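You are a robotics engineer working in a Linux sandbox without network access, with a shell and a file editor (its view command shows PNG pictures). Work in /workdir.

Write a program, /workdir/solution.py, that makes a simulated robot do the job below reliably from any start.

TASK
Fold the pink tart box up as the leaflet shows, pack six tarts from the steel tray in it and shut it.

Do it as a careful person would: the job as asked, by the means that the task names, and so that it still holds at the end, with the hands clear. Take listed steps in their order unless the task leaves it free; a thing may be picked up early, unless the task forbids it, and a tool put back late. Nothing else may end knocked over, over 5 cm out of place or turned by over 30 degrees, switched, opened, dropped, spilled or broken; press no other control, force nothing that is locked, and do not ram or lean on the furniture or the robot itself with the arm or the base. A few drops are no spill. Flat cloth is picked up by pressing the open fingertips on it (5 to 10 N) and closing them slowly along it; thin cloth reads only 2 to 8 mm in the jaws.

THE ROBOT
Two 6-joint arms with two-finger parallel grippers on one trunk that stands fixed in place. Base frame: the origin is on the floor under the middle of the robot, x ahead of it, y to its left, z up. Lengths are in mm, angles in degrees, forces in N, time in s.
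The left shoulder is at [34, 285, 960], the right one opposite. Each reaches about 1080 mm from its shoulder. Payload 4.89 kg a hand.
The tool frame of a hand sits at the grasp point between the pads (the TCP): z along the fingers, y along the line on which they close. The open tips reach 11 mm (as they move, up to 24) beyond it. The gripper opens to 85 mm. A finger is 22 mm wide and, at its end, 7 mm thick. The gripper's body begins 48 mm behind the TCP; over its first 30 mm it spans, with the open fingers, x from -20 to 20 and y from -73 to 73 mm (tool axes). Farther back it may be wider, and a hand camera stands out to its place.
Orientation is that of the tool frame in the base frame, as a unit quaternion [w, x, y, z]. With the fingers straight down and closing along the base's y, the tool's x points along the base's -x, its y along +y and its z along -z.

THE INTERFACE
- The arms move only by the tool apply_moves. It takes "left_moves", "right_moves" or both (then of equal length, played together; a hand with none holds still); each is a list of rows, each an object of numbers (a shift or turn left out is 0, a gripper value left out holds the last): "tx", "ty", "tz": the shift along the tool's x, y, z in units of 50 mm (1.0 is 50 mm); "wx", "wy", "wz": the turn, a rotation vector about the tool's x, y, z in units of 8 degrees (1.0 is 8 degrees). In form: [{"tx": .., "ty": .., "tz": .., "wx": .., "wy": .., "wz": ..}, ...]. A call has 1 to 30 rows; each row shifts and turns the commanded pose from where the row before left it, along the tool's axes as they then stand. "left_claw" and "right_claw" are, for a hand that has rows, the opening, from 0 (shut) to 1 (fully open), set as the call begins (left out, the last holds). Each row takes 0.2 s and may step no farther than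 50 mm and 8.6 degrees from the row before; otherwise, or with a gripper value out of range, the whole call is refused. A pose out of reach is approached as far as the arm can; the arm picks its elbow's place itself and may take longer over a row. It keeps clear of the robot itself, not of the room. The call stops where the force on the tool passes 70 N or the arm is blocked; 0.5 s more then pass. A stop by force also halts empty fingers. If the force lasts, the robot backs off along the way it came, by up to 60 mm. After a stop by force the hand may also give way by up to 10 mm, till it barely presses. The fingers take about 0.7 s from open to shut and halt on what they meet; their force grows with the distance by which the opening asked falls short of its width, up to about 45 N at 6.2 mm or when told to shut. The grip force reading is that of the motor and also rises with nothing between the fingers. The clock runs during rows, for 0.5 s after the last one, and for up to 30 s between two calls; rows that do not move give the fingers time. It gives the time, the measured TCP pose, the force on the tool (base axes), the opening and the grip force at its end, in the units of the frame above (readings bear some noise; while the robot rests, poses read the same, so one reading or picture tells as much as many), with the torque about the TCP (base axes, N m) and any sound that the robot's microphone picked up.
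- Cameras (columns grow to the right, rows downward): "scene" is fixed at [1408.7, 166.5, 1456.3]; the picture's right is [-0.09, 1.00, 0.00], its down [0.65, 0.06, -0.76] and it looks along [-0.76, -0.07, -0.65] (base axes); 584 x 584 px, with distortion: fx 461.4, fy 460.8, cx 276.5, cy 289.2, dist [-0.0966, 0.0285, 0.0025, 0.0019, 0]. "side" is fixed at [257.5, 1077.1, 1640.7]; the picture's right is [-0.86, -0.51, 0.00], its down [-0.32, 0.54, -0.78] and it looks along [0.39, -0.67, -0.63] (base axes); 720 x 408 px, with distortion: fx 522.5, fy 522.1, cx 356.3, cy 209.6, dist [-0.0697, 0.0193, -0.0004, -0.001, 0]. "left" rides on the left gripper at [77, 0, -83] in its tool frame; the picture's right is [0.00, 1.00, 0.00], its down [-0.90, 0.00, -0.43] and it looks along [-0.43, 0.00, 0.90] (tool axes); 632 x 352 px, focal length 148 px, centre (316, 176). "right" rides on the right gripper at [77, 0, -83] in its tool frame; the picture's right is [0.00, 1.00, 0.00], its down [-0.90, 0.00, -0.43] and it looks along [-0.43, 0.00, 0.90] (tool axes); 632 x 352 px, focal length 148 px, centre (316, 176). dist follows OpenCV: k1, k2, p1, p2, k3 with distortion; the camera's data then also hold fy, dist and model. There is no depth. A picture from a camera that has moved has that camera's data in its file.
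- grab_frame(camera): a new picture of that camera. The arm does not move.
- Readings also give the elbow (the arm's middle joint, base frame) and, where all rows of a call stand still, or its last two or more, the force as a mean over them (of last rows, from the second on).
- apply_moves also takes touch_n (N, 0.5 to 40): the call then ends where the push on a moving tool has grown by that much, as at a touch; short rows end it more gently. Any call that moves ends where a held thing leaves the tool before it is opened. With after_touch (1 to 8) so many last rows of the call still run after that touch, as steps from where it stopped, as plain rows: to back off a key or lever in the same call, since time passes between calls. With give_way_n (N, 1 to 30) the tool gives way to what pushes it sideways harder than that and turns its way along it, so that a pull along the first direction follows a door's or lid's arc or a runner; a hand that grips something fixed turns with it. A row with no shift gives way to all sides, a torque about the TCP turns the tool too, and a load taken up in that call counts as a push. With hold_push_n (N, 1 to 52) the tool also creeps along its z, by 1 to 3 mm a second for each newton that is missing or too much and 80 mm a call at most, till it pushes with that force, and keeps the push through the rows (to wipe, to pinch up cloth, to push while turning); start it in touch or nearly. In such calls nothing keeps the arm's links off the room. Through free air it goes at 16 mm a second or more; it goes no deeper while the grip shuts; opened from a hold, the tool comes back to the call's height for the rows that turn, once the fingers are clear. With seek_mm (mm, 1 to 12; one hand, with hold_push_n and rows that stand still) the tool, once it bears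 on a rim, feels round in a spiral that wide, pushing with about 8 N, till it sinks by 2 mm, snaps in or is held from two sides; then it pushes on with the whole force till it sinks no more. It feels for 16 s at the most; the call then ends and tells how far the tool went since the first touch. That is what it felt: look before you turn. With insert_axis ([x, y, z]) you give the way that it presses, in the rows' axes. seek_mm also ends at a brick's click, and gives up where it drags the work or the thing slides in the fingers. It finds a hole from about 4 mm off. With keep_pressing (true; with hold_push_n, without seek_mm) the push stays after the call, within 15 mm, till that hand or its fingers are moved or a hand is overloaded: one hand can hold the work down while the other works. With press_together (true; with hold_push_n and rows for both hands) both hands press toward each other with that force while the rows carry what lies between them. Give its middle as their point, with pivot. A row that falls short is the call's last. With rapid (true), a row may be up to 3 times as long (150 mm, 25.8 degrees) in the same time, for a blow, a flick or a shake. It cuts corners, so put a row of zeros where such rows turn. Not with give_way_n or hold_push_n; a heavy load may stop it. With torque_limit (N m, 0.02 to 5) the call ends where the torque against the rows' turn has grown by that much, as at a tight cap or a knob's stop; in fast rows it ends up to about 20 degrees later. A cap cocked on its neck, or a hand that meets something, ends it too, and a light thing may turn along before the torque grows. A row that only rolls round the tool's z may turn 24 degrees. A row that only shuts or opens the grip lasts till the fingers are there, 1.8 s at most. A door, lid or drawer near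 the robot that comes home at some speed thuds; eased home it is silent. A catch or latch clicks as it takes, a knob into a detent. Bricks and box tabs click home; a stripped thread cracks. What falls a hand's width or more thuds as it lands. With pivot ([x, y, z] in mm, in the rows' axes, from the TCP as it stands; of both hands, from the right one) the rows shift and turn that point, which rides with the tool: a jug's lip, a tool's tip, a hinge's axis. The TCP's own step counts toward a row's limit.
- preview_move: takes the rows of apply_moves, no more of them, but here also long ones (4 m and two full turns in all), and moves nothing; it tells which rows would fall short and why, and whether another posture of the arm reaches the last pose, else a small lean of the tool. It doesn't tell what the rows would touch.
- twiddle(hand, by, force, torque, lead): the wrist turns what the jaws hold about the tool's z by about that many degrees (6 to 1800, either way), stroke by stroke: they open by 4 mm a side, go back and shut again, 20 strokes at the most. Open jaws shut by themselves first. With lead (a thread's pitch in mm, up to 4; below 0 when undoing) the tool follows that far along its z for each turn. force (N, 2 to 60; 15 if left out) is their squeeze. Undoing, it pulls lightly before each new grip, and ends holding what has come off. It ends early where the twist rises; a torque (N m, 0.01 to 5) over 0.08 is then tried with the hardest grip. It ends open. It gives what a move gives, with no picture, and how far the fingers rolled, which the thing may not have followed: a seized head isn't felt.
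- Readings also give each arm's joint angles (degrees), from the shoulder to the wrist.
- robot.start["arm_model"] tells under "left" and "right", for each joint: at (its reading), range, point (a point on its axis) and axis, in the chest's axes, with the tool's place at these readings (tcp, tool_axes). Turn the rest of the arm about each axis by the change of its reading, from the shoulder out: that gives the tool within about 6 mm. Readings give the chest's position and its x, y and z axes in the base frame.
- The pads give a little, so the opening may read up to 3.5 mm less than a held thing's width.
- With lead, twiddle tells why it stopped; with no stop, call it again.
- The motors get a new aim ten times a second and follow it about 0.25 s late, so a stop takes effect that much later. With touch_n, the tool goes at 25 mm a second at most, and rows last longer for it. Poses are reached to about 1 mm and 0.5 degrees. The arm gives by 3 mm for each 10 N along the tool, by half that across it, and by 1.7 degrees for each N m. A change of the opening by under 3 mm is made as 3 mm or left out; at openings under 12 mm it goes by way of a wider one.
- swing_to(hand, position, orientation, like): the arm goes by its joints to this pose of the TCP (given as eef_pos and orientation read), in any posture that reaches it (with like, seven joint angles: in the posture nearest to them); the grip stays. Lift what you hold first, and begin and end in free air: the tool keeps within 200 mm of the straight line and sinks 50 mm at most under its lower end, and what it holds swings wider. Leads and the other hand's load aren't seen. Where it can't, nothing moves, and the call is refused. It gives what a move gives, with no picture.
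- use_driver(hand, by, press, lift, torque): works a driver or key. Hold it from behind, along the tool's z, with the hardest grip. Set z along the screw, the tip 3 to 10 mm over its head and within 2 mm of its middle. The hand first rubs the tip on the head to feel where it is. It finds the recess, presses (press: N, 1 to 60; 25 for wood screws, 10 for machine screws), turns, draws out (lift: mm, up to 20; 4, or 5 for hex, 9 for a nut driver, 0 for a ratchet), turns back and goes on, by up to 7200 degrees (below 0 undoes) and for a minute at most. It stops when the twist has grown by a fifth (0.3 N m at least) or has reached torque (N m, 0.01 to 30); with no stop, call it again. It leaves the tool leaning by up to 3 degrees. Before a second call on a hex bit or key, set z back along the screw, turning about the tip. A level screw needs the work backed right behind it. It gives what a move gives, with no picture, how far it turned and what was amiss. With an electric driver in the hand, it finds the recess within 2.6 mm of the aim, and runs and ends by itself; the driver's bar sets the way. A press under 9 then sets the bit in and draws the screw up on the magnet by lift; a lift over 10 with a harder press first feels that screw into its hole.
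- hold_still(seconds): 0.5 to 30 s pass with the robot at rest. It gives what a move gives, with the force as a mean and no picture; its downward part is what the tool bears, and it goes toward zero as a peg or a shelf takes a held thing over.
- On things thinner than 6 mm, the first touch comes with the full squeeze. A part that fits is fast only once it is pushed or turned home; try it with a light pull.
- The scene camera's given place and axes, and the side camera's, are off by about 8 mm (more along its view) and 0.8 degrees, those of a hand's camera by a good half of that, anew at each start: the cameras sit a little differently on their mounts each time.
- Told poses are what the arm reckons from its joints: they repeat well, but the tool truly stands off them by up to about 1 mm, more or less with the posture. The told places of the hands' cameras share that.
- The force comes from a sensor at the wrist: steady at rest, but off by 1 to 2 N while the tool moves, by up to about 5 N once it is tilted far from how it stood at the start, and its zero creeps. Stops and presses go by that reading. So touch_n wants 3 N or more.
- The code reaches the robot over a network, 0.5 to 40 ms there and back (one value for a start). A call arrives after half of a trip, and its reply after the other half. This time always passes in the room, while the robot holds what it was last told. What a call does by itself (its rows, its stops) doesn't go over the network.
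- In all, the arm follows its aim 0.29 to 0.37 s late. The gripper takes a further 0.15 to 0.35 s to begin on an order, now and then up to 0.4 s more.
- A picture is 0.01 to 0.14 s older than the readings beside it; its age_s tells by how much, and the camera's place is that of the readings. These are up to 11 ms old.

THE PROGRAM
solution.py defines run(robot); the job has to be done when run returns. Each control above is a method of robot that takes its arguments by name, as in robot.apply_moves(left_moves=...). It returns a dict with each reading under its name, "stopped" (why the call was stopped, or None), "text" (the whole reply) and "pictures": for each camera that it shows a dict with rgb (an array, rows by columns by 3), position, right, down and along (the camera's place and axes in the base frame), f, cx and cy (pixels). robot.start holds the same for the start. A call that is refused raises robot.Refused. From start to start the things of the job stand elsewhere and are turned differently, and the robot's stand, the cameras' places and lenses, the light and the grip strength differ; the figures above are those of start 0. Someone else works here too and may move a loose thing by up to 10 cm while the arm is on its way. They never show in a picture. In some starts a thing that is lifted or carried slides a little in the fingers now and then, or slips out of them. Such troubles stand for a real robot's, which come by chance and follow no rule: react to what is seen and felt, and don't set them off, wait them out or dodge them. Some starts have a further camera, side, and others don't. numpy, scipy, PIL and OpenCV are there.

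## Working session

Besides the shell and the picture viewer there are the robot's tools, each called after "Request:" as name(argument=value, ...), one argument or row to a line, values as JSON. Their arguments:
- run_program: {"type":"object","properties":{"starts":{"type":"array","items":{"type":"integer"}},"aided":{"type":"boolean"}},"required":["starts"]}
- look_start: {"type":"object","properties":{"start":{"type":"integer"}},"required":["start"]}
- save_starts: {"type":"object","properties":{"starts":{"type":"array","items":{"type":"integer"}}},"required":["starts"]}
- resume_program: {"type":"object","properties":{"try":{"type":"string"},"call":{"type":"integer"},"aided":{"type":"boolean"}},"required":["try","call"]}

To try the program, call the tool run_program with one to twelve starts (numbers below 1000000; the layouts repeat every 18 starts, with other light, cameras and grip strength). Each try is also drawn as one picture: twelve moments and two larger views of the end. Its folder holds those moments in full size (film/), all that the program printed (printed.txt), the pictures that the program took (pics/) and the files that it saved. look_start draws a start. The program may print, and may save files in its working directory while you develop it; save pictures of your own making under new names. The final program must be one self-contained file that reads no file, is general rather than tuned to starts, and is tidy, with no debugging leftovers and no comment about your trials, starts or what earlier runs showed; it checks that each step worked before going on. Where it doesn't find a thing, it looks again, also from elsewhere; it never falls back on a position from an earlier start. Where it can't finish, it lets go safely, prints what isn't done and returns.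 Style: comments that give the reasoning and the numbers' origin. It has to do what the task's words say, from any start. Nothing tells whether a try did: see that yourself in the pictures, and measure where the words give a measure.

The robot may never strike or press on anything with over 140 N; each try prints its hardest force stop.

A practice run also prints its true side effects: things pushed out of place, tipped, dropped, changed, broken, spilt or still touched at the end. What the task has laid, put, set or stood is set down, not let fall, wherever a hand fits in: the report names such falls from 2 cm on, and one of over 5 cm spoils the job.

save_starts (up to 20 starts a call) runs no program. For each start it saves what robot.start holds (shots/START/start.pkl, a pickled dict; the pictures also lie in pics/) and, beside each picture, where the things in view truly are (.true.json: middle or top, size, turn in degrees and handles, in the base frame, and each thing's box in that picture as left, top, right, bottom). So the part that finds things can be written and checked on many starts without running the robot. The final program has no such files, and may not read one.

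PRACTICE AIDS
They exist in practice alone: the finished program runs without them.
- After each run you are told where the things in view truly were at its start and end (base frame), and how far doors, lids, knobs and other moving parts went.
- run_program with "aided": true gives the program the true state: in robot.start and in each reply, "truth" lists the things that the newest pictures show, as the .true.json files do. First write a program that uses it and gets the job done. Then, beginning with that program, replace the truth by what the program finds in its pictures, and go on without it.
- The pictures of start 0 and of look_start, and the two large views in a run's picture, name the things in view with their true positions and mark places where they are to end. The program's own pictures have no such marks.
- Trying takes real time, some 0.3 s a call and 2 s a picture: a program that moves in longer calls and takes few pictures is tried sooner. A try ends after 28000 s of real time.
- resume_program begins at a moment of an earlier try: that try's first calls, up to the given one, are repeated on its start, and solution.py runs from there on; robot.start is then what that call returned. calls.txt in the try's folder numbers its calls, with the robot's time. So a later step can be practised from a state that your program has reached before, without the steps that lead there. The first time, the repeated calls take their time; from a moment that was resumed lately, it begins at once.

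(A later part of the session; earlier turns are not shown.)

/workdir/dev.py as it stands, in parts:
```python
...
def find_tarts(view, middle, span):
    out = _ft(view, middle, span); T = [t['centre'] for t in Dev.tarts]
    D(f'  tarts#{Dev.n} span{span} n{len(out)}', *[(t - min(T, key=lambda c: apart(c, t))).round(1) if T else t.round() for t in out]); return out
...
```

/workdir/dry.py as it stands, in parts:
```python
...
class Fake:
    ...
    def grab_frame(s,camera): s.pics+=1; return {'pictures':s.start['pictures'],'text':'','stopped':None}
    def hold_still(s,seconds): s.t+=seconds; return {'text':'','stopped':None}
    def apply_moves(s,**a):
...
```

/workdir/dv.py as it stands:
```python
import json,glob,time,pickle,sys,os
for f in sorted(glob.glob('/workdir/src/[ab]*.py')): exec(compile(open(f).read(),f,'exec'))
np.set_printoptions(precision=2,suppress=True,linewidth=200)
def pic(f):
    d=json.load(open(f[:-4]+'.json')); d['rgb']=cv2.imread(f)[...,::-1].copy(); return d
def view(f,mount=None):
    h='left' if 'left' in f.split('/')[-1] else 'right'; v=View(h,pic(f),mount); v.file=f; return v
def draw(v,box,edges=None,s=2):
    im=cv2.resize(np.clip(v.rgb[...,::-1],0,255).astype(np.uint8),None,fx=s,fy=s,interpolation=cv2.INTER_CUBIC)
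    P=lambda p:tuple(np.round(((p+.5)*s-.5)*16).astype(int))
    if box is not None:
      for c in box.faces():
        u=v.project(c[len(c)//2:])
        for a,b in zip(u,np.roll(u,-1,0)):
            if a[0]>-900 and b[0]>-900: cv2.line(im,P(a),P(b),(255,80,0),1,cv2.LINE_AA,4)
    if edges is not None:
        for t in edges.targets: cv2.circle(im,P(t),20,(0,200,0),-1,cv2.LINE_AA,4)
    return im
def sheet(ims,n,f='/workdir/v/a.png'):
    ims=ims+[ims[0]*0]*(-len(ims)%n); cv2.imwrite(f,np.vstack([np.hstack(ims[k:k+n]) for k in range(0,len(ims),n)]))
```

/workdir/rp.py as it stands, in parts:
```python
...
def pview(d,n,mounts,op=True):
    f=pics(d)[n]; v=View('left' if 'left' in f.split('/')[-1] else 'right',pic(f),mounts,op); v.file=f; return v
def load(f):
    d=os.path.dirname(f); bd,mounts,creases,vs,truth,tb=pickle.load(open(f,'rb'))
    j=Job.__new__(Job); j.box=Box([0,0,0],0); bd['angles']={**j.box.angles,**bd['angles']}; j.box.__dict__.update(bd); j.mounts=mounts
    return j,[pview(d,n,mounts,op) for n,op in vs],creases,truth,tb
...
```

Request:
run_program(
  starts=[0,1,2,3,13,15],
  aided=true,
)

```text
start 0: the program ran to its end; ended at 686 s after 397 calls; force stops 0; side effects: none; picture: runs/050_start0/film.png
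truly, at the start (base frame, mm): pink tart box middle [727.0, 247.0, 741.0], turned -20.0 degrees; tart middle [800.0, -111.0, 754.0], turned 104.0 degrees; pink tart box inside top [727.0, 248.0, 742.0], turned -20.0 degrees; tart middle [770.0, -266.0, 754.0], turned 12.0 degrees; tart middle [692.0, -251.0, 754.0], turned -11.0 degrees; tart middle [706.0, -174.0, 754.0], turned 35.0 degrees; tart middle [785.0, -188.0, 754.0], turned 58.0 degrees; tart middle [721.0, -96.0, 754.0], turned 81.0 degrees; pink tart box left front ear middle [572.0, 194.0, 741.0], turned to -0.0 degrees (shut 90.0, open 0.0); pink tart box front wall middle [692.0, 151.0, 741.0], turned to -0.0 degrees (shut 90.0, open 0.0); pink tart box wall top middle [682.0, 123.0, 741.0], turned to -0.0 degrees (shut 90.0, open 0.0); pink tart box inner wall middle [672.0, 96.0, 741.0], turned to -0.0 degrees (shut 90.0, open 0.0); pink tart box left side middle [607.0, 290.0, 741.0], turned to 0.0 degrees (shut 90.0, open 0.0); pink tart box left back ear middle [642.0, 385.0, 741.0], turned to 0.0 degrees (shut 90.0, open 0.0); pink tart box right front ear middle [812.0, 107.0, 741.0], turned to -0.0 degrees (shut 90.0, open 0.0); pink tart box back wall middle [762.0, 342.0, 741.0], turned to -0.0 degrees (shut 90.0, open 0.0)
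truly, at the end (base frame, mm): pink tart box middle [647.0, 80.0, 741.0], turned 0.0 degrees; tart middle [701.0, 110.0, 753.0], turned 101.0 degrees; pink tart box inside top [647.0, 81.0, 742.0], turned 0.0 degrees; tart middle [646.0, 111.0, 753.0], turned 58.0 degrees; tart middle [703.0, 59.0, 753.0], turned 79.0 degrees; tart middle [645.0, 58.0, 753.0], turned 11.0 degrees; tart middle [591.0, 113.0, 753.0], turned 35.0 degrees; tart middle [589.0, 58.0, 753.0], turned -11.0 degrees; pink tart box wall top middle [647.0, 7.0, 794.0], turned to 95.1 degrees (shut 90.0, open 0.0); pink tart box lid middle [647.0, 86.0, 794.0], turned to 92.0 degrees (shut 90.0, open 0.0); pink tart box lid flap middle [647.0, 14.0, 772.0], turned to 87.7 degrees (shut 90.0, open 0.0); pink tart box inner wall middle [647.0, 10.0, 767.0], turned to 84.1 degrees (shut 90.0, open 0.0); pink tart box front wall middle [647.0, 4.0, 768.0], turned to 89.5 degrees (shut 90.0, open 0.0); pink tart box left front ear middle [575.0, 7.0, 767.0], turned to 89.6 degrees (shut 90.0, open 0.0); pink tart box right front ear middle [719.0, 7.0, 767.0], turned to 89.6 degrees (shut 90.0, open 0.0); pink tart box left lid wing middle [551.0, 82.0, 774.0], turned to 93.6 degrees (shut 90.0, open 0.0)
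truly, parts that move: pink tart box left front ear turns from 90 (shut) to 0 (open) degrees: -0 at the start, -79.8 to 167.8 on the way, 89.6 at the end; pink tart box front wall turns from 90 (shut) to 0 (open) degrees: -0 at the start, -0.1 to 90.3 on the way, 89.5 at the end; pink tart box wall top turns from 90 (shut) to 0 (open) degrees: -0 at the start, -0 to 127.7 on the way, 95.1 at the end; pink tart box inner wall turns from 90 (shut) to 0 (open) degrees: -0 at the start, -0 to 107.3 on the way, 84.1 at the end; pink tart box left side turns from 90 (shut) to 0 (open) degrees: 0 at the start, -0.6 to 163.7 on the way, 90.2 at the end; pink tart box left back ear turns from 90 (shut) to 0 (open) degrees: 0 at the start, -79.8 to 165.9 on the way, 89.5 at the end; pink tart box right front ear turns from 90 (shut) to 0 (open) degrees: -0 at the start, -79.4 to 167 on the way, 89.6 at the end; pink tart box back wall turns from 90 (shut) to 0 (open) degrees: -0 at the start, -1.2 to 90.5 on the way, 87.6 at the end
 confirm#212 raise_lid:1038 q0.59 d1.8
 see#224 q0.74 1s err[-1.7 0.6 0.5] -0.1 bw=35/-0? lid=0/0?
TROUBLE #246 the tart has slipped out of the fingers pack:1151 carry:1125
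Trouble: the tart has slipped out of the fingers.
 see#252 q0.80 0s err[-1.9 0.7 0.5] -0.1
end clicks 2 bw=86 lid=93 flap=90 nw=98 fw=97

start 1: the program ran to its end; ended at 655 s after 379 calls; force stops 0; side effects: none; picture: runs/050_start1/film.png
truly, at the start (base frame, mm): pink tart box middle [757.0, 132.0, 741.0], turned 3.0 degrees; tart middle [691.0, -231.0, 754.0], turned -112.0 degrees; pink tart box inside top [757.0, 134.0, 742.0], turned 3.0 degrees; tart middle [803.0, -237.0, 754.0], turned 179.0 degrees; tart middle [861.0, -183.0, 754.0], turned 133.0 degrees; tart middle [749.0, -178.0, 754.0], turned -158.0 degrees; tart middle [745.0, -290.0, 754.0], turned -135.0 degrees; tart middle [807.0, -124.0, 754.0], turned 156.0 degrees; pink tart box left side middle [629.0, 125.0, 741.0], turned to 0.0 degrees (shut 90.0, open 0.0); pink tart box left back ear middle [624.0, 227.0, 741.0], turned to 0.0 degrees (shut 90.0, open 0.0); pink tart box left front ear middle [635.0, 24.0, 741.0], turned to -0.0 degrees (shut 90.0, open 0.0); pink tart box back wall middle [751.0, 234.0, 741.0], turned to -0.0 degrees (shut 90.0, open 0.0); pink tart box left lid wing middle [628.0, 329.0, 741.0], turned to 0.0 degrees (shut 90.0, open 0.0); pink tart box front wall middle [762.0, 31.0, 741.0], turned to -0.0 degrees (shut 90.0, open 0.0); pink tart box wall top middle [764.0, 2.0, 741.0], turned to -0.0 degrees (shut 90.0, open 0.0); pink tart box lid middle [746.0, 332.0, 741.0], turned to 0.0 degrees (shut 90.0, open 0.0)
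truly, at the end (base frame, mm): pink tart box middle [695.0, 59.0, 741.0], turned 0.0 degrees; pink tart box inside top [695.0, 61.0, 742.0], turned 0.0 degrees; tart middle [696.0, 91.0, 753.0], turned 155.0 degrees; tart middle [696.0, 38.0, 753.0], turned -164.0 degrees; tart middle [640.0, 39.0, 753.0], turned -113.0 degrees; pink tart box wall top middle [695.0, -14.0, 794.0], turned to 85.2 degrees (shut 90.0, open 0.0); pink tart box lid middle [695.0, 66.0, 794.0], turned to 92.2 degrees (shut 90.0, open 0.0); pink tart box lid flap middle [695.0, -7.0, 772.0], turned to 87.6 degrees (shut 90.0, open 0.0); pink tart box inner wall middle [695.0, -10.0, 768.0], turned to 93.9 degrees (shut 90.0, open 0.0); pink tart box front wall middle [695.0, -17.0, 768.0], turned to 89.5 degrees (shut 90.0, open 0.0); pink tart box left front ear middle [623.0, -14.0, 767.0], turned to 89.6 degrees (shut 90.0, open 0.0); pink tart box right front ear middle [767.0, -14.0, 767.0], turned to 89.6 degrees (shut 90.0, open 0.0); pink tart box left lid wing middle [599.0, 62.0, 774.0], turned to 93.4 degrees (shut 90.0, open 0.0); pink tart box right lid wing middle [790.0, 62.0, 774.0], turned to 95.4 degrees (shut 90.0, open 0.0); pink tart box left side middle [593.0, 59.0, 768.0], turned to 89.9 degrees (shut 90.0, open 0.0); pink tart box right side middle [796.0, 59.0, 768.0], turned to 89.9 degrees (shut 90.0, open 0.0)
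truly, parts that move: pink tart box left side turns from 90 (shut) to 0 (open) degrees: 0 at the start, -0.7 to 163.6 on the way, 89.9 at the end; pink tart box left back ear turns from 90 (shut) to 0 (open) degrees: 0 at the start, -79.8 to 165.9 on the way, 89.5 at the end; pink tart box left front ear turns from 90 (shut) to 0 (open) degrees: -0 at the start, -79.8 to 164.4 on the way, 89.6 at the end; pink tart box back wall turns from 90 (shut) to 0 (open) degrees: -0 at the start, -0.1 to 90.5 on the way, 87.7 at the end; pink tart box left lid wing turns from 90 (shut) to 0 (open) degrees: 0 at the start, -0.9 to 172 on the way, 93.4 at the end; pink tart box front wall turns from 90 (shut) to 0 (open) degrees: -0 at the start, -0.1 to 90.2 on the way, 89.5 at the end; pink tart box wall top turns from 90 (shut) to 0 (open) degrees: -0 at the start, -0 to 128.6 on the way, 85.2 at the end; pink tart box lid turns from 90 (shut) to 0 (open) degrees: 0 at the start, -0.2 to 92.2 on the way, 92.2 at the end
TROUBLE #137 the front wall is 11.9 mm thick roll_front_wall:1005
Trouble: the front wall is 11.9 mm thick.
 see#143 q0.96 1s err[0.6 0.4 0.4] 0.1 FW=90/90 wt=121/72
TROUBLE #288 the tart is no longer there pack:1151 carry:1102
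Trouble: the tart is no longer there.
 confirm#364 shut:1169 q0.66 d4.1
end clicks 2 bw=87 lid=93 flap=90 nw=97 fw=98

start 2: the program ran to its end; ended at 668 s after 372 calls; force stops 0; side effects: none; picture: runs/050_start2/film.png
truly, at the start (base frame, mm): pink tart box middle [714.0, 112.0, 741.0], turned 18.0 degrees; tart middle [783.0, -249.0, 754.0], turned 111.0 degrees; pink tart box inside top [713.0, 114.0, 742.0], turned 18.0 degrees; tart middle [622.0, -323.0, 754.0], turned 180.0 degrees; tart middle [701.0, -326.0, 754.0], turned 134.0 degrees; tart middle [780.0, -329.0, 754.0], turned 88.0 degrees; tart middle [704.0, -246.0, 754.0], turned 157.0 degrees; tart middle [625.0, -243.0, 754.0], turned -157.0 degrees; pink tart box left side middle [592.0, 74.0, 741.0], turned to 0.0 degrees (shut 90.0, open 0.0); pink tart box left back ear middle [562.0, 170.0, 741.0], turned to 0.0 degrees (shut 90.0, open 0.0); steel tray middle [703.0, -286.0, 746.0], turned 88.0 degrees; pink tart box left front ear middle [623.0, -23.0, 741.0], turned to -0.0 degrees (shut 90.0, open 0.0); pink tart box left lid wing middle [540.0, 270.0, 741.0], turned to 0.0 degrees (shut 90.0, open 0.0); pink tart box back wall middle [683.0, 210.0, 741.0], turned to -0.0 degrees (shut 90.0, open 0.0); pink tart box front wall middle [745.0, 15.0, 741.0], turned to -0.0 degrees (shut 90.0, open 0.0); pink tart box lid middle [653.0, 302.0, 741.0], turned to 0.0 degrees (shut 90.0, open 0.0)
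truly, at the end (base frame, mm): pink tart box middle [646.0, 57.0, 741.0], turned 0.0 degrees; tart middle [702.0, 90.0, 753.0], turned 111.0 degrees; pink tart box inside top [646.0, 59.0, 742.0], turned 0.0 degrees; tart middle [646.0, 89.0, 753.0], turned 88.0 degrees; tart middle [703.0, 35.0, 753.0], turned 157.0 degrees; tart middle [646.0, 35.0, 753.0], turned 135.0 degrees; tart middle [588.0, 89.0, 753.0], turned -157.0 degrees; tart middle [591.0, 35.0, 753.0], turned -180.0 degrees; pink tart box wall top middle [647.0, -16.0, 794.0], turned to 90.6 degrees (shut 90.0, open 0.0); pink tart box lid middle [646.0, 64.0, 794.0], turned to 92.0 degrees (shut 90.0, open 0.0); pink tart box lid flap middle [647.0, -8.0, 772.0], turned to 87.7 degrees (shut 90.0, open 0.0); pink tart box inner wall middle [647.0, -12.0, 768.0], turned to 88.6 degrees (shut 90.0, open 0.0); pink tart box front wall middle [647.0, -19.0, 768.0], turned to 89.5 degrees (shut 90.0, open 0.0); pink tart box left front ear middle [575.0, -16.0, 767.0], turned to 89.6 degrees (shut 90.0, open 0.0); pink tart box right front ear middle [719.0, -15.0, 767.0], turned to 89.6 degrees (shut 90.0, open 0.0); pink tart box left lid wing middle [550.0, 60.0, 774.0], turned to 94.0 degrees (shut 90.0, open 0.0)
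truly, parts that move: pink tart box left side turns from 90 (shut) to 0 (open) degrees: 0 at the start, -1.2 to 163.9 on the way, 90.1 at the end; pink tart box left back ear turns from 90 (shut) to 0 (open) degrees: 0 at the start, -79.8 to 167.4 on the way, 89.5 at the end; pink tart box left front ear turns from 90 (shut) to 0 (open) degrees: -0 at the start, -79.8 to 166.4 on the way, 89.6 at the end; pink tart box left lid wing turns from 90 (shut) to 0 (open) degrees: 0 at the start, -1.8 to 172 on the way, 94 at the end; pink tart box back wall turns from 90 (shut) to 0 (open) degrees: -0 at the start, -0.1 to 90.5 on the way, 87.6 at the end; pink tart box front wall turns from 90 (shut) to 0 (open) degrees: -0 at the start, -0.1 to 90.3 on the way, 89.5 at the end; pink tart box lid turns from 90 (shut) to 0 (open) degrees: 0 at the start, -0.2 to 92.1 on the way, 92 at the end; pink tart box inner wall turns from 90 (shut) to 0 (open) degrees: -0 at the start, -0 to 106.7 on the way, 88.6 at the end
 see#209 q0.73 1s err[-0.7 -2.2 -0.9] 0.1 bw=32/35? lid=3/0?
TROUBLE #281 the tart is no longer there pack:1151 carry:1102
Trouble: the tart is no longer there.
 see#287 q0.77 0s err[-0.9 -2.1 -0.9] 0.2
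end clicks 2 bw=86 lid=93 flap=90 nw=99 fw=98

start 3: the program ran to its end; ended at 489 s after 248 calls; force stops 0; side effects: tart was let fall 2 cm into its place; picture: runs/050_start3/film.png
truly, at the start (base frame, mm): pink tart box middle [785.0, 90.0, 741.0], turned 6.0 degrees; tart middle [715.0, -335.0, 754.0], turned -143.0 degrees; pink tart box inside top [785.0, 91.0, 742.0], turned 6.0 degrees; tart middle [779.0, -290.0, 754.0], turned 171.0 degrees; tart middle [797.0, -179.0, 754.0], turned 148.0 degrees; tart middle [668.0, -270.0, 754.0], turned -120.0 degrees; tart middle [733.0, -224.0, 754.0], turned -166.0 degrees; tart middle [843.0, -244.0, 754.0], turned 125.0 degrees; pink tart box left back ear middle [648.0, 177.0, 741.0], turned to 0.0 degrees (shut 90.0, open 0.0); pink tart box left side middle [658.0, 76.0, 741.0], turned to 0.0 degrees (shut 90.0, open 0.0); pink tart box back wall middle [774.0, 191.0, 741.0], turned to -0.0 degrees (shut 90.0, open 0.0); pink tart box left lid wing middle [647.0, 279.0, 741.0], turned to 0.0 degrees (shut 90.0, open 0.0); pink tart box left front ear middle [670.0, -25.0, 741.0], turned to -0.0 degrees (shut 90.0, open 0.0); pink tart box lid middle [764.0, 288.0, 741.0], turned to 0.0 degrees (shut 90.0, open 0.0); pink tart box front wall middle [796.0, -12.0, 741.0], turned to -0.0 degrees (shut 90.0, open 0.0); pink tart box wall top middle [799.0, -41.0, 741.0], turned to -0.0 degrees (shut 90.0, open 0.0)
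truly, at the end (base frame, mm): pink tart box middle [694.0, 59.0, 741.0], turned 0.0 degrees; tart middle [749.0, 90.0, 753.0], turned 121.0 degrees; pink tart box inside top [694.0, 60.0, 742.0], turned 0.0 degrees; tart middle [779.0, -290.0, 754.0], turned 171.0 degrees; tart middle [797.0, -179.0, 754.0], turned 144.0 degrees; tart middle [668.0, -270.0, 754.0], turned -120.0 degrees; tart middle [733.0, -224.0, 754.0], turned -166.0 degrees; tart middle [715.0, -335.0, 754.0], turned -143.0 degrees; steel tray middle [756.0, -257.0, 746.0], turned 125.0 degrees; pink tart box right front ear middle [766.0, -14.0, 767.0], turned to 89.6 degrees (shut 90.0, open 0.0); pink tart box wall top middle [694.0, -14.0, 794.0], turned to 89.2 degrees (shut 90.0, open 0.0); pink tart box front wall middle [694.0, -17.0, 768.0], turned to 89.5 degrees (shut 90.0, open 0.0); pink tart box inner wall middle [694.0, -11.0, 768.0], turned to 90.0 degrees (shut 90.0, open 0.0); pink tart box right side middle [795.0, 59.0, 768.0], turned to 90.1 degrees (shut 90.0, open 0.0); pink tart box left front ear middle [622.0, -14.0, 767.0], turned to 89.6 degrees (shut 90.0, open 0.0); pink tart box lid flap middle [694.0, 292.0, 870.0], turned to 69.9 degrees (shut 90.0, open 0.0)
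truly, parts that move: pink tart box left back ear turns from 90 (shut) to 0 (open) degrees: 0 at the start, -79.8 to 165.4 on the way, 89.1 at the end; pink tart box left side turns from 90 (shut) to 0 (open) degrees: 0 at the start, -1.2 to 163.7 on the way, 90.1 at the end; pink tart box back wall turns from 90 (shut) to 0 (open) degrees: -0 at the start, -0.1 to 33.7 on the way, 33.7 at the end; pink tart box left lid wing turns from 90 (shut) to 0 (open) degrees: 0 at the start, -1.6 to 172 on the way, 93.8 at the end; pink tart box left front ear turns from 90 (shut) to 0 (open) degrees: -0 at the start, -79.8 to 165 on the way, 89.6 at the end; pink tart box lid turns from 90 (shut) to 0 (open) degrees: 0 at the start, -0.3 to 0.1 on the way, -0.3 at the end; pink tart box front wall turns from 90 (shut) to 0 (open) degrees: -0 at the start, -0.1 to 90.5 on the way, 89.5 at the end; pink tart box wall top turns from 90 (shut) to 0 (open) degrees: -0 at the start, -0 to 130.9 on the way, 89.2 at the end
TROUBLE #205 the tart has slipped out of the fingers pack:1151 carry:1107
Trouble: the tart has slipped out of the fingers.
TROUBLE #246 the tart has slipped out of the fingers pack:1151 carry:1107
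Trouble: the tart has slipped out of the fingers.
GAVE UP pack
end clicks 2 bw=34 lid=-1 flap=69 nw=98 fw=98

start 13: the program ran to its end; ended at 627 s after 368 calls; force stops 0; side effects: none; picture: runs/050_start13/film.png
truly, at the start (base frame, mm): pink tart box middle [659.0, 216.0, 741.0], turned -12.0 degrees; tart middle [784.0, -193.0, 754.0], turned -12.0 degrees; pink tart box inside top [659.0, 217.0, 742.0], turned -12.0 degrees; tart middle [631.0, -155.0, 754.0], turned -104.0 degrees; tart middle [688.0, -252.0, 754.0], turned -35.0 degrees; tart middle [765.0, -270.0, 754.0], turned 11.0 degrees; tart middle [708.0, -174.0, 754.0], turned -58.0 degrees; tart middle [612.0, -233.0, 754.0], turned -81.0 degrees; pink tart box left front ear middle [514.0, 141.0, 741.0], turned to -0.0 degrees (shut 90.0, open 0.0); steel tray middle [698.0, -213.0, 746.0], turned -104.0 degrees; pink tart box left side middle [534.0, 241.0, 741.0], turned to 0.0 degrees (shut 90.0, open 0.0); pink tart box front wall middle [639.0, 116.0, 741.0], turned to -0.0 degrees (shut 90.0, open 0.0); pink tart box wall top middle [633.0, 88.0, 741.0], turned to -0.0 degrees (shut 90.0, open 0.0); pink tart box inner wall middle [627.0, 59.0, 741.0], turned to -0.0 degrees (shut 90.0, open 0.0); pink tart box left back ear middle [554.0, 341.0, 741.0], turned to 0.0 degrees (shut 90.0, open 0.0); pink tart box back wall middle [679.0, 316.0, 741.0], turned to -0.0 degrees (shut 90.0, open 0.0)
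truly, at the end (base frame, mm): pink tart box middle [594.0, 57.0, 741.0], turned 0.0 degrees; tart middle [650.0, 88.0, 753.0], turned -11.0 degrees; pink tart box inside top [594.0, 58.0, 742.0], turned 0.0 degrees; tart middle [592.0, 87.0, 753.0], turned 11.0 degrees; tart middle [649.0, 35.0, 753.0], turned -57.0 degrees; tart middle [593.0, 34.0, 753.0], turned -34.0 degrees; tart middle [536.0, 88.0, 753.0], turned -103.0 degrees; tart middle [536.0, 33.0, 753.0], turned -79.0 degrees; pink tart box wall top middle [594.0, -16.0, 793.0], turned to 95.6 degrees (shut 90.0, open 0.0); pink tart box lid middle [594.0, 63.0, 794.0], turned to 92.0 degrees (shut 90.0, open 0.0); pink tart box lid flap middle [594.0, -9.0, 772.0], turned to 87.7 degrees (shut 90.0, open 0.0); pink tart box inner wall middle [594.0, -13.0, 767.0], turned to 83.6 degrees (shut 90.0, open 0.0); pink tart box front wall middle [594.0, -19.0, 768.0], turned to 89.5 degrees (shut 90.0, open 0.0); pink tart box left front ear middle [522.0, -16.0, 767.0], turned to 89.6 degrees (shut 90.0, open 0.0); pink tart box right front ear middle [666.0, -16.0, 767.0], turned to 89.6 degrees (shut 90.0, open 0.0); pink tart box left lid wing middle [498.0, 60.0, 774.0], turned to 93.6 degrees (shut 90.0, open 0.0)
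truly, parts that move: pink tart box left front ear turns from 90 (shut) to 0 (open) degrees: -0 at the start, -79.8 to 166.4 on the way, 89.6 at the end; pink tart box left side turns from 90 (shut) to 0 (open) degrees: 0 at the start, -0.9 to 163.9 on the way, 90.2 at the end; pink tart box front wall turns from 90 (shut) to 0 (open) degrees: -0 at the start, -0.1 to 89.8 on the way, 89.5 at the end; pink tart box wall top turns from 90 (shut) to 0 (open) degrees: -0 at the start, -0 to 132.9 on the way, 95.6 at the end; pink tart box inner wall turns from 90 (shut) to 0 (open) degrees: -0 at the start, -0 to 107 on the way, 83.6 at the end; pink tart box left back ear turns from 90 (shut) to 0 (open) degrees: 0 at the start, -79.8 to 166.6 on the way, 89.5 at the end; pink tart box back wall turns from 90 (shut) to 0 (open) degrees: -0 at the start, -0.1 to 90.5 on the way, 87.6 at the end; pink tart box right front ear turns from 90 (shut) to 0 (open) degrees: -0 at the start, -79.8 to 164.8 on the way, 89.6 at the end
 confirm#195 drag:762 q0.64 d4.4
 confirm#202 raise_lid:1038 q0.57 d3.1
 see#214 q0.82 1s err[-2.3 -2. -0.8] -0.2 bw=34/35? lid=2/10?
 see#238 q0.92 0s err[-2.7 -2.3 -0.8] 0.1
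 see#262 q0.92 0s err[-2.7 -1.8 -0.8] 0.1
 see#284 q0.92 0s err[-2.8 -2.4 -0.8] 0.1
 see#306 q0.92 0s err[-2.6 -2.3 -0.8] 0.1
 see#328 q0.92 0s err[-2.7 -2.8 -0.8] 0.0
 see#351 q0.92 0s err[-2.8 -2.3 -0.8] 0.0
end clicks 2 bw=86 lid=93 flap=90 nw=97 fw=97

start 15: the program ran to its end; ended at 605 s after 353 calls; force stops 0; side effects: none; picture: runs/050_start15/film.png
truly, at the start (base frame, mm): pink tart box middle [820.0, 205.0, 741.0], turned 19.0 degrees; tart middle [989.0, -107.0, 754.0], turned -5.0 degrees; pink tart box inside top [820.0, 206.0, 742.0], turned 19.0 degrees; tart middle [979.0, -186.0, 754.0], turned 18.0 degrees; tart middle [822.0, -166.0, 754.0], turned -74.0 degrees; tart middle [833.0, -87.0, 754.0], turned -97.0 degrees; tart middle [901.0, -176.0, 754.0], turned -28.0 degrees; tart middle [911.0, -97.0, 754.0], turned -51.0 degrees; pink tart box left back ear middle [667.0, 259.0, 741.0], turned to 0.0 degrees (shut 90.0, open 0.0); pink tart box left lid wing middle [643.0, 358.0, 741.0], turned to 0.0 degrees (shut 90.0, open 0.0); pink tart box left side middle [699.0, 163.0, 741.0], turned to 0.0 degrees (shut 90.0, open 0.0); pink tart box back wall middle [787.0, 301.0, 741.0], turned to -0.0 degrees (shut 90.0, open 0.0); pink tart box lid middle [756.0, 393.0, 741.0], turned to 0.0 degrees (shut 90.0, open 0.0); pink tart box left front ear middle [733.0, 67.0, 741.0], turned to -0.0 degrees (shut 90.0, open 0.0); pink tart box lid flap middle [725.0, 481.0, 741.0], turned to 0.0 degrees (shut 90.0, open 0.0); pink tart box front wall middle [853.0, 108.0, 741.0], turned to -0.0 degrees (shut 90.0, open 0.0)
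truly, at the end (base frame, mm): pink tart box middle [748.0, 71.0, 741.0], turned 1.0 degrees; tart middle [800.0, 103.0, 753.0], turned -6.0 degrees; pink tart box inside top [748.0, 73.0, 742.0], turned 1.0 degrees; tart middle [744.0, 102.0, 753.0], turned 18.0 degrees; tart middle [802.0, 49.0, 753.0], turned -52.0 degrees; tart middle [746.0, 48.0, 753.0], turned -29.0 degrees; tart middle [689.0, 100.0, 753.0], turned -99.0 degrees; tart middle [691.0, 46.0, 753.0], turned -75.0 degrees; pink tart box wall top middle [749.0, -2.0, 794.0], turned to 89.0 degrees (shut 90.0, open 0.0); pink tart box lid middle [748.0, 78.0, 794.0], turned to 92.1 degrees (shut 90.0, open 0.0); pink tart box lid flap middle [749.0, 6.0, 772.0], turned to 87.6 degrees (shut 90.0, open 0.0); pink tart box inner wall middle [749.0, 2.0, 768.0], turned to 90.2 degrees (shut 90.0, open 0.0); pink tart box front wall middle [749.0, -4.0, 768.0], turned to 89.5 degrees (shut 90.0, open 0.0); pink tart box left front ear middle [677.0, -3.0, 767.0], turned to 89.6 degrees (shut 90.0, open 0.0); pink tart box right front ear middle [821.0, 0.0, 767.0], turned to 89.6 degrees (shut 90.0, open 0.0); pink tart box left lid wing middle [652.0, 72.0, 774.0], turned to 93.7 degrees (shut 90.0, open 0.0)
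truly, parts that move: pink tart box left back ear turns from 90 (shut) to 0 (open) degrees: 0 at the start, -79.8 to 166.7 on the way, 89.5 at the end; pink tart box left lid wing turns from 90 (shut) to 0 (open) degrees: 0 at the start, -0.9 to 172 on the way, 93.7 at the end; pink tart box left side turns from 90 (shut) to 0 (open) degrees: 0 at the start, -1.1 to 163.5 on the way, 90.1 at the end; pink tart box back wall turns from 90 (shut) to 0 (open) degrees: -0 at the start, -0.1 to 90.5 on the way, 87.7 at the end; pink tart box lid turns from 90 (shut) to 0 (open) degrees: 0 at the start, -0.5 to 92.1 on the way, 92.1 at the end; pink tart box left front ear turns from 90 (shut) to 0 (open) degrees: -0 at the start, -79.8 to 165.3 on the way, 89.6 at the end; pink tart box lid flap turns from 90 (shut) to 0 (open) degrees: 0 at the start, 0 to 135.7 on the way, 87.6 at the end; pink tart box front wall turns from 90 (shut) to 0 (open) degrees: -0 at the start, -0.1 to 90 on the way, 89.5 at the end
 see#222 q0.93 0s err[-1.5 -2.9 -0.6] 0.4
 see#245 q0.93 0s err[-1.7 -3.2 -0.6] 0.3
 see#268 q0.93 0s err[-1.7 -3.6 -0.6] 0.5
 see#290 q0.93 0s err[-2.2 -3.5 -0.6] -0.3
 see#313 q0.93 0s err[-1.9 -3.1 -0.6] -0.4
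 see#336 q0.92 0s err[-1.7 -3.2 -0.6] 0.2
end clicks 2 bw=86 lid=93 flap=90 nw=96 fw=97
```

```bash
cd /workdir && s(){ awk -v a=$2 -v b=$3 '{match($0,/#[0-9]+/); n=substr($0,RSTART+1,RLENGTH-1)+0; if(RSTART&&n>=a&&n<=b) print}' runs/$1/detail.txt | cut -c1-${4:-150}; echo; }; declare -f s > fn.sh; s 050_start0 232 248; s 050_start1 128 162; s 050_start1 284 295; s 050_start2 278 292;  s 050_start3 197 248 130
```

```text
#232 472.6 carry:1104 r[ 154 -189 8]F[ 0 -0 0]w56 g0.1 
#233 474.6 carry:1106 r[ 154 -189 8]F[ 0 -0 1]w43 g1.9 
#235 476.7 carry:1107 r[ 155 -189 34]F[ 1 -0 -0]w43 g1.8 
 tarts#236 span11 n1 [-0. 1.9 6.9]
#237 478.8 carry:1112 r[ 57 -112 34]F[1 0 0]w43 g1.2 
 confirm#238 carry:1114 q0.77 d2.1
#239 480.6 carry:1119 r[ 57 -25 66]F[ 1 -1 -0]w43 g1.2 bw=34 
 confirm#240 carry:1120 q0.92 d2.4
 confirm#241 carry:1121 q0.87 d6.2
#242 482.2 carry:1122 r[56 34 34]F[1 0 0]w43 g0.9 
 tarts#243 span11 n1 [-2.5 0.1 10.5]
#244 483.1 carry:1124 r[58 35 31]F[ 0 -1 0]w43 g1.4 
#245 484.6 carry:1125 r[59 34 8]F[ 1 -1 2]w43 g1.7 STOP 3 the held thi 
 tarts#246 span11 n0
TROUBLE #246 the tart has slipped out of the fingers pack:1151 carry:1125
#247 486.7 let_go:739 l[-126 411 90]F[-0 1 -0]w14 r[59 34 8]F[ 0 -0 1]w57 
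#248 488.6 let_go:741 l[-126 411 181]F[-0 0 -0]w14 r[60 34 98]F[ 1 0 -0]w57 

#128 254.4 roll_front_wall:989 r[ 1 -84 42]F[ 3 -3 -2]w0 nfe=89 FW=82 
#129 256.0 roll_front_wall:992 r[ 1 -84 46]F[ 3 -3 -0]w22 
#130 257.2 roll_front_wall:993 r[ 1 -69 60]F[ 3 -3 -0]w44 
#131 259.6 roll_front_wall:994 r[ 1 -56 38]F[-0 -1 3]w44 iw=14 wt=98 FW=88 ffe=90 
#132 261.5 roll_front_wall:996 r[ 1 -61 25]F[-0 1 3]w33 STOP 5 the held thi iw=39 
#133 262.9 roll_front_wall:996 r[ 0 -62 6]F[-0 1 3]w33 iw=54 
#134 264.0 roll_front_wall:999 r[ -0 -65 5]F[ 1 5 -1]w25 iw=63 
#135 265.6 roll_front_wall:1000 r[ -1 -68 6]F[ 1 16 -1]w19 iw=81 wt=86 
#136 267.8 roll_front_wall:1001 r[ -1 -72 6]F[-1 4 0]w12 iw=103 wt=72 
#137 271.0 roll_front_wall:1003 r[ 0 -74 69]F[ 0 -0 -1]w30 iw=106 FW=90 
TROUBLE #137 the front wall is 11.9 mm thick roll_front_wall:1005
#138 273.0 let_go:739 r[ -0 -74 69]F[-0 -0 -0]w44 
#139 274.8 let_go:741 r[ 0 -74 160]F[ 0 0 -1]w44 
#140 276.1 unpin:733 l[ 0 35 50]F[ 0 -1 0]w0 
#141 281.0 survey:671 l[ -0 85 111]F[-0 0 0]w85 r[ -1 -76 111]F[-0 -1 -0]w85 
 see#143 q0.96 1s err[0.6 0.4 0.4] 0.1 FW=90/90 wt=121/72
#144 286.6 pin:722 l[ 1 36 67]F[ 1 -0 1]w0 r[ 0 -39 111]F[ 0 -1 0]w85 
 confirm#145 pin:724 q0.92 d1.7
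#146 289.5 pin:725 l[-1 35 13]F[ 1 -1 2]w0 
#147 290.9 pin:728 l[-0 35 6]F[-8 -1 37]w0 
 confirm#148 pin:729 q0.92 d1.5
#149 295.9 scoop:952 r[ -86 -179 19]F[ 2 -1 -0]w0 
#150 300.1 scoop:953 r[ -84 -146 -16]F[ 2 -1 -0]w0 
#151 304.9 roll_front_wall:989 r[ 2 -84 42]F[ 2 -1 -1]w0 
#152 306.5 roll_front_wall:992 r[ 2 -83 45]F[ 2 -1 -2]w22 
#153 307.6 roll_front_wall:993 r[ 2 -69 60]F[ 2 -1 -1]w44 
#154 310.2 roll_front_wall:994 r[ 2 -57 36]F[-0 -0 0]w44 
#155 312.4 roll_front_wall:996 r[ 2 -62 5]F[ 1 -0 0]w32 
#156 313.6 roll_front_wall:999 r[ 2 -67 6]F[0 0 0]w24 
#157 315.1 roll_front_wall:1000 r[ 2 -73 6]F[0 1 0]w16 
#158 317.3 roll_front_wall:1001 r[ 3 -73 6]F[-0 -1 1]w8 
#159 320.1 roll_front_wall:1003 r[ 2 -73 70]F[-0 -1 -1]w30 iw=96 wt=84 heard: click, click
#160 321.5 roll_front_wall:1006 r[ 2 -73 58]F[ 0 -0 0]w0 
#161 322.9 roll_front_wall:1007 r[ 3 -73 55]F[-0 -1 12]w0 
#162 324.2 roll_front_wall:1008 r[ 3 -74 109]F[ 1 -0 -0]w0 

 see#284 q0.91 0s err[-1.5 -0.1 0.4] -0.2
 tarts#284 span125 n3 [0.5 0.9 6.9] [0.5 1.9 6.9] [0.5 2.9 6.9]
#285 528.3 survey_tarts:709 r[ 85 -292 166]F[-0 -0 1]w85 
 tarts#286 span300 n3 [-1.1 0.8 6.9] [-0.1 1.8 6.9] [-0.1 0.8 6.9]
#287 531.4 carry:1101 r[ 56 -236 61]F[ 0 -0 0]w56 g0.2 
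 tarts#288 span25 n0
TROUBLE #288 the tart is no longer there pack:1151 carry:1102
#289 533.4 let_go:739 l[-126 432 90]F[ 1 -1 1]w14 r[ 56 -236 61]F[ 0 -0 0]w70 
#290 535.1 let_go:741 l[-126 432 179]F[ 1 -1 -0]w14 r[ 56 -236 151]F[ 2 -0 -1]w70 
#291 538.3 survey:668 r[-115 -1 173]F[ 2 -1 1]w85 
#293 542.1 survey:669 r[ 1 -50 111]F[ 0 -0 0]w85 
 see#294 q0.89 0s err[-1.8 0.1 0.4] -0.1
#295 543.7 pack:1130 r[ 1 -50 111]F[ 0 -0 0]w85 

#278 530.6 survey_tarts:709 r[ 47 -342 167]F[-0 1 -0]w85 
 tarts#279 span300 n3 [ 0.3 -1.5 5.6] [-0.7 -0.5 5.6] [ 0.3 -0.5 5.6]
#280 534.0 carry:1101 r[ 55 -383 60]F[-0 0 0]w56 g0.1 
 tarts#281 span25 n0
TROUBLE #281 the tart is no longer there pack:1151 carry:1102
#282 536.3 let_go:739 l[-126 434 90]F[-1 0 0]w14 r[ 55 -383 60]F[-0 0 0]w70 
#283 538.3 let_go:741 l[-126 434 180]F[0 1 0]w14 r[ 56 -383 150]F[0 0 0]w70 
#284 542.2 survey:668 r[-114 0 173]F[-1 -1 -2]w85 
#286 546.1 survey:669 r[ 0 -50 111]F[-0 1 0]w85 
 see#287 q0.77 0s err[-0.9 -2.1 -0.9] 0.2
#288 547.9 pack:1130 r[ -0 -50 111]F[1 0 0]w85 
 see#289 q0.92 0s err[-0.1 -2.1 -0.9] 0.1
 tarts#289 span125 n3 [ 0.9 -1.1 5.6] [ 0.9 -0.1 5.6] [ 0.9 -0.1 5.6]
#290 551.8 survey_tarts:709 r[ 8 -382 166]F[-1 -0 0]w85 
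 tarts#291 span300 n3 [ 0.3 -0.5 5.6] [1.3 0.5 5.6] [-0.7 -0.5 5.6]
#292 555.2 carry:1101 r[ 118 -310 60]F[ 0 -0 1]w56 g0.0 

 tarts#197 span300 n6 [0.1 0.6 6.5] [2.1 0.6 6.5] [1.1 0.6 6.5] [0.1 0.6 6.5] [1.1 1.6 6.5] [-0.9 -0.4 6.5]
#198 421.1 carry:1101 r[ 154 -302 60]F[ 1 -0 0]w56 g0.0 
 tarts#199 span25 n1 [1.1 1.6 6.5]
#200 422.0 carry:1103 r[ 152 -300 33]F[ 1 -0 0]w56 g0.1 
#201 423.7 carry:1104 r[ 152 -300 8]F[ 1 -0 -0]w56 g0.0 
#202 425.6 carry:1106 r[ 152 -300 8]F[ 1 -0 1]w44 g1.2 
#204 428.4 carry:1107 r[ 152 -300 34]F[-0 -0 0]w44 g0.0 STOP 2 the held thi 
 tarts#205 span11 n0
TROUBLE #205 the tart has slipped out of the fingers pack:1151 carry:1107
#206 430.5 let_go:739 l[-122 436 90]F[-3 2 -0]w14 r[ 152 -300 34]F[ 0 -0 0]w58 
#207 432.4 let_go:741 l[-122 436 180]F[-4 1 -1]w14 r[ 152 -300 125]F[ 1 -0 -0]w58 
#208 436.3 survey:668 r[-115 -0 171]F[ 1 -2 1]w85 
#210 440.2 survey:669 r[ 0 -51 111]F[ 0 -0 -1]w85 
 see#211 q0.86 0s err[-1.3 0.1 -0. ] 0.1
#212 441.9 pack:1130 r[ 0 -50 110]F[ 0 -0 0]w85 
 see#213 q0.92 0s err[-1.9 -0.3 -0. ] -0.1
 tarts#213 span125 n0
#214 445.8 survey_tarts:709 r[ 94 -316 165]F[ 1 1 -1]w85 
 tarts#215 span300 n6 [-0.4 0.6 6.5] [0.6 0.6 6.5] [0.6 0.6 6.5] [-0.4 0.6 6.5] [0.6 1.6 6.5] [-0.4 -0.4 6.5]
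#216 449.1 carry:1101 r[ 151 -301 60]F[ 1 -0 1]w56 g0.1 
 tarts#217 span25 n1 [0.6 1.6 6.5]
#218 450.1 carry:1103 r[ 153 -300 33]F[ 0 0 -0]w56 g0.1 
#219 451.7 carry:1104 r[ 152 -300 7]F[1 0 0]w56 g0.1 
#220 454.4 carry:1106 r[ 152 -300 7]F[ 1 0 -1]w44 g0.1 STOP 4 the held thi 
#221 455.3 carry:1106 r[ 152 -300 8]F[ 0 0 -1]w44 g0.5 
#223 457.4 carry:1107 r[ 153 -300 34]F[ 1 1 -1]w44 g1.3 
 tarts#224 span11 n1 [2. 3.3 5.2]
#225 459.9 carry:1112 r[ 57 -111 35]F[ 1 -0 -1]w44 g0.7 
 confirm#226 carry:1114 q0.52 d3.1
#227 461.7 carry:1119 r[ 57 -25 66]F[ 1 -0 -1]w44 g0.1 
 confirm#228 carry:1120 q0.90 d1.5
 confirm#229 carry:1121 q0.57 d38.6
#230 463.4 carry:1122 r[58 33 35]F[-0 0 -0]w44 g0.5 
 tarts#231 span11 n1 [0.9 2.1 6.1]
#232 464.3 carry:1124 r[58 33 31]F[0 0 0]w44 g0.5 
#233 465.6 carry:1125 r[58 33 7]F[-0 -0 0]w44 g0.5 
#234 468.1 carry:1125 r[58 33 79]F[ 0 0 -1]w53 g0.1 
#235 470.6 pack:1130 r[ -1 -50 111]F[ 1 -0 -1]w85 
 see#236 q0.92 0s err[-1.7 -0.7 -0. ] -0.1
 tarts#236 span125 n1 [0.3 2.3 6.5]
#237 474.4 survey_tarts:709 r[ 95 -314 166]F[-0 1 -0]w85 
 tarts#238 span300 n5 [0.1 0.1 6.5] [1.1 0.1 6.5] [0.1 1.1 6.5] [1.1 1.1 6.5] [-0.9 0.1 6.5]
#239 477.8 carry:1101 r[ 106 -236 60]F[-0 -1 0]w56 g0.1 
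 tarts#240 span25 n1 [1.1 2.1 6.5]
#241 478.8 carry:1103 r[ 106 -236 33]F[ 0 0 -0]w56 g0.0 
#242 480.4 carry:1104 r[ 106 -236 9]F[ 0 0 -0]w56 g0.0 
#243 482.3 carry:1106 r[ 106 -236 9]F[-0 0 1]w44 g1.1 
#245 485.0 carry:1107 r[ 106 -236 34]F[-0 -1 -1]w43 g0.0 STOP 2 the held thi 
 tarts#246 span11 n0
TROUBLE #246 the tart has slipped out of the fingers pack:1151 carry:1107
#247 487.2 let_go:739 l[-121 436 180]F[-3 1 0]w28 r[ 106 -236 34]F[-1 -1 -1]w57 
#248 489.0 let_go:741 l[-121 436 270]F[-3 1 -1]w28 r[ 106 -236 124]F[ 1 -1 -1]w57 
```

```bash
cd /workdir && for k in 1114 1120 1121; do echo -n "$k: "; grep -h "confirm.*carry:$k" runs/050*/detail.txt | awk '{printf "%s/%s ",substr($3,3),substr($4,2)}'; echo; done; python3 - <<'EOF'
import sys; sys.argv=['x']
exec(open('/workdir/rp.py').read().split("if __name__")[0])
ims=[draw(pview('runs/050_start'+d,n,None),None,s=3)[350:800,680:1220] for d,n in (('0',243),('0',246),('1',288),('2',281),('3',205),('3',246))]
sheet(ims,3)
EOF
```

```text
1114: .77/2.1 .76/1.8 .82/1.8 .77/1.6 .52/2.3 .47/2.5 .67/3.1 .77/2.9 .69/3.2 .73/2.5 .63/4.0 .60/0.5 .85/0.0 .75/2.1 .71/0.0 .74/2.2 .09/2.5 .29/2.5 .50/2.8 .84/2.2 .75/1.0 .78/3.0 .38/4.2 .38/3.7 .05/5.0 .73/4.6 .76/3.8 .75/3.5 .50/2.2 .64/2.5 .52/3.1 
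1120: .92/2.4 .91/1.1 .91/2.4 .91/1.2 .82/5.2 .80/3.4 .87/0.8 .91/2.1 .87/0.7 .90/1.6 .92/3.2 .91/3.9 .89/2.6 .92/2.4 .91/3.3 .92/2.8 .82/8.0 .85/6.3 .86/3.9 .82/1.0 .90/3.3 .90/1.9 .87/7.3 .81/6.7 .89/4.1 .91/1.4 .90/1.2 .91/1.7 .89/2.5 .91/2.9 .90/1.5 
1121: .87/6.2 .89/5.6 .94/4.1 .88/7.1 .74/21.3 .78/12.0 .70/3.6 .68/8.2 .69/4.4 .71/22.8 .70/24.0 .69/26.3 .52/17.4 .39/20.2 .48/26.4 .48/18.9 .31/19.1 .42/6.3 .54/36.1 .51/33.3 .40/29.7 .43/37.0 .38/28.8 .40/27.4 .56/46.9 .55/50.8 .53/47.2 .69/29.7 .62/43.3 .58/40.6 .57/38.6 
```

View /workdir/v/a.png

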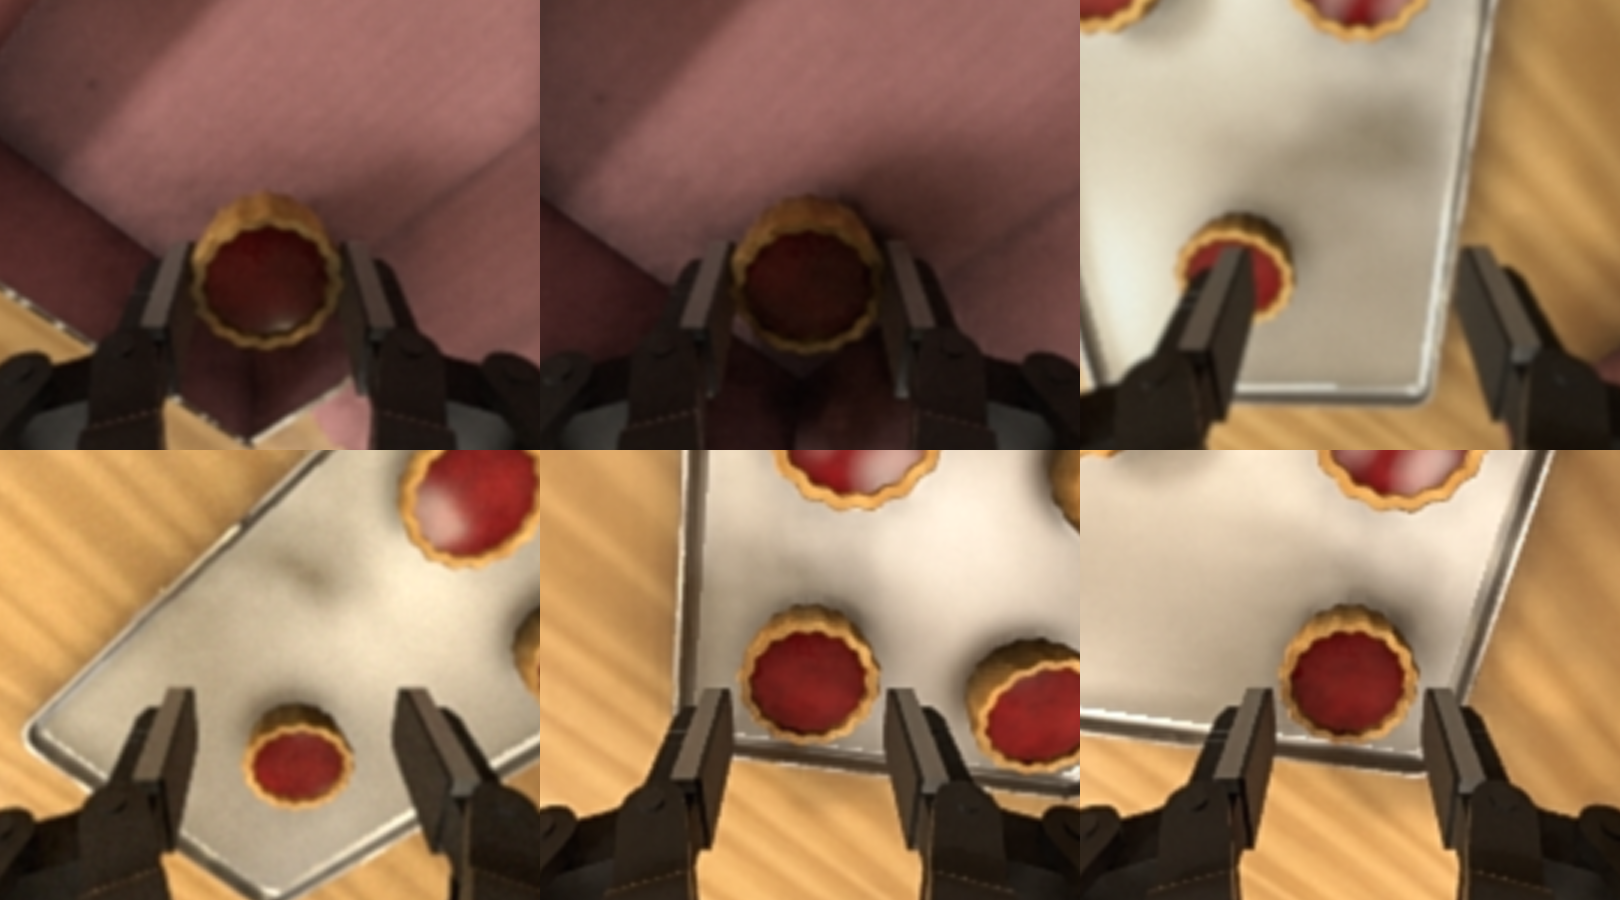

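```bash
cd /workdir && python3 - <<'EOF'
import sys; sys.argv=['x']
exec(open('/workdir/rp.py').read().split("if __name__")[0])
np.set_printoptions(precision=0)
for d,ns in(('1',(286,298)),('2',(279,291))):
    d='runs/050_start'+d; j=load(sorted(glob.glob(d+'/m*.pkl'))[-1])[0]
    for n in ns:
        print(n,*sorted([t[:2] for t in find_tarts(pview(d,n,j.mounts),np.array([730,-280,760.5]),200)],key=lambda t:t[0]))
EOF
cat > solution.py <<'EOF'
def run(robot):
    Z=[{'tx':0}]
    def show(r): print(f"{r['right_gripper_width']}/{r['right_gripper_force']}"+('S' if r['stopped'] else ''),end=' ')
    def z(): return max(x['centre'][2] for x in robot.grab_frame(camera='right')['truth'] if x['name']=='tart')
    for w in (42,42,41,41,40,40,43,44):
        print('\nclaw',w,end=': ')
        show(robot.apply_moves(right_moves=Z*4,right_claw=w/85))
        for k in range(3): show(robot.hold_still(seconds=0.5))
        for k in range(2): show(robot.apply_moves(right_moves=[{'tz':-.12}]*2))
        print('z',z(),end=' ')
        for k in range(1): show(robot.apply_moves(right_moves=[{'tz':.12}]*4))
        show(robot.apply_moves(right_moves=Z*4,right_claw=56/85))
    robot.apply_moves(right_moves=[{'tz':-.5}]*2)
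EOF
```

```text
286 [ 690. -230.] [ 745. -290.] [ 749. -176.]
298 [ 690. -230.] [ 745. -290.] [ 837. -190.]
279 [ 622. -324.] [ 624. -243.] [ 701. -326.]
291 [ 622. -324.] [ 625. -243.] [ 763. -253.]
```

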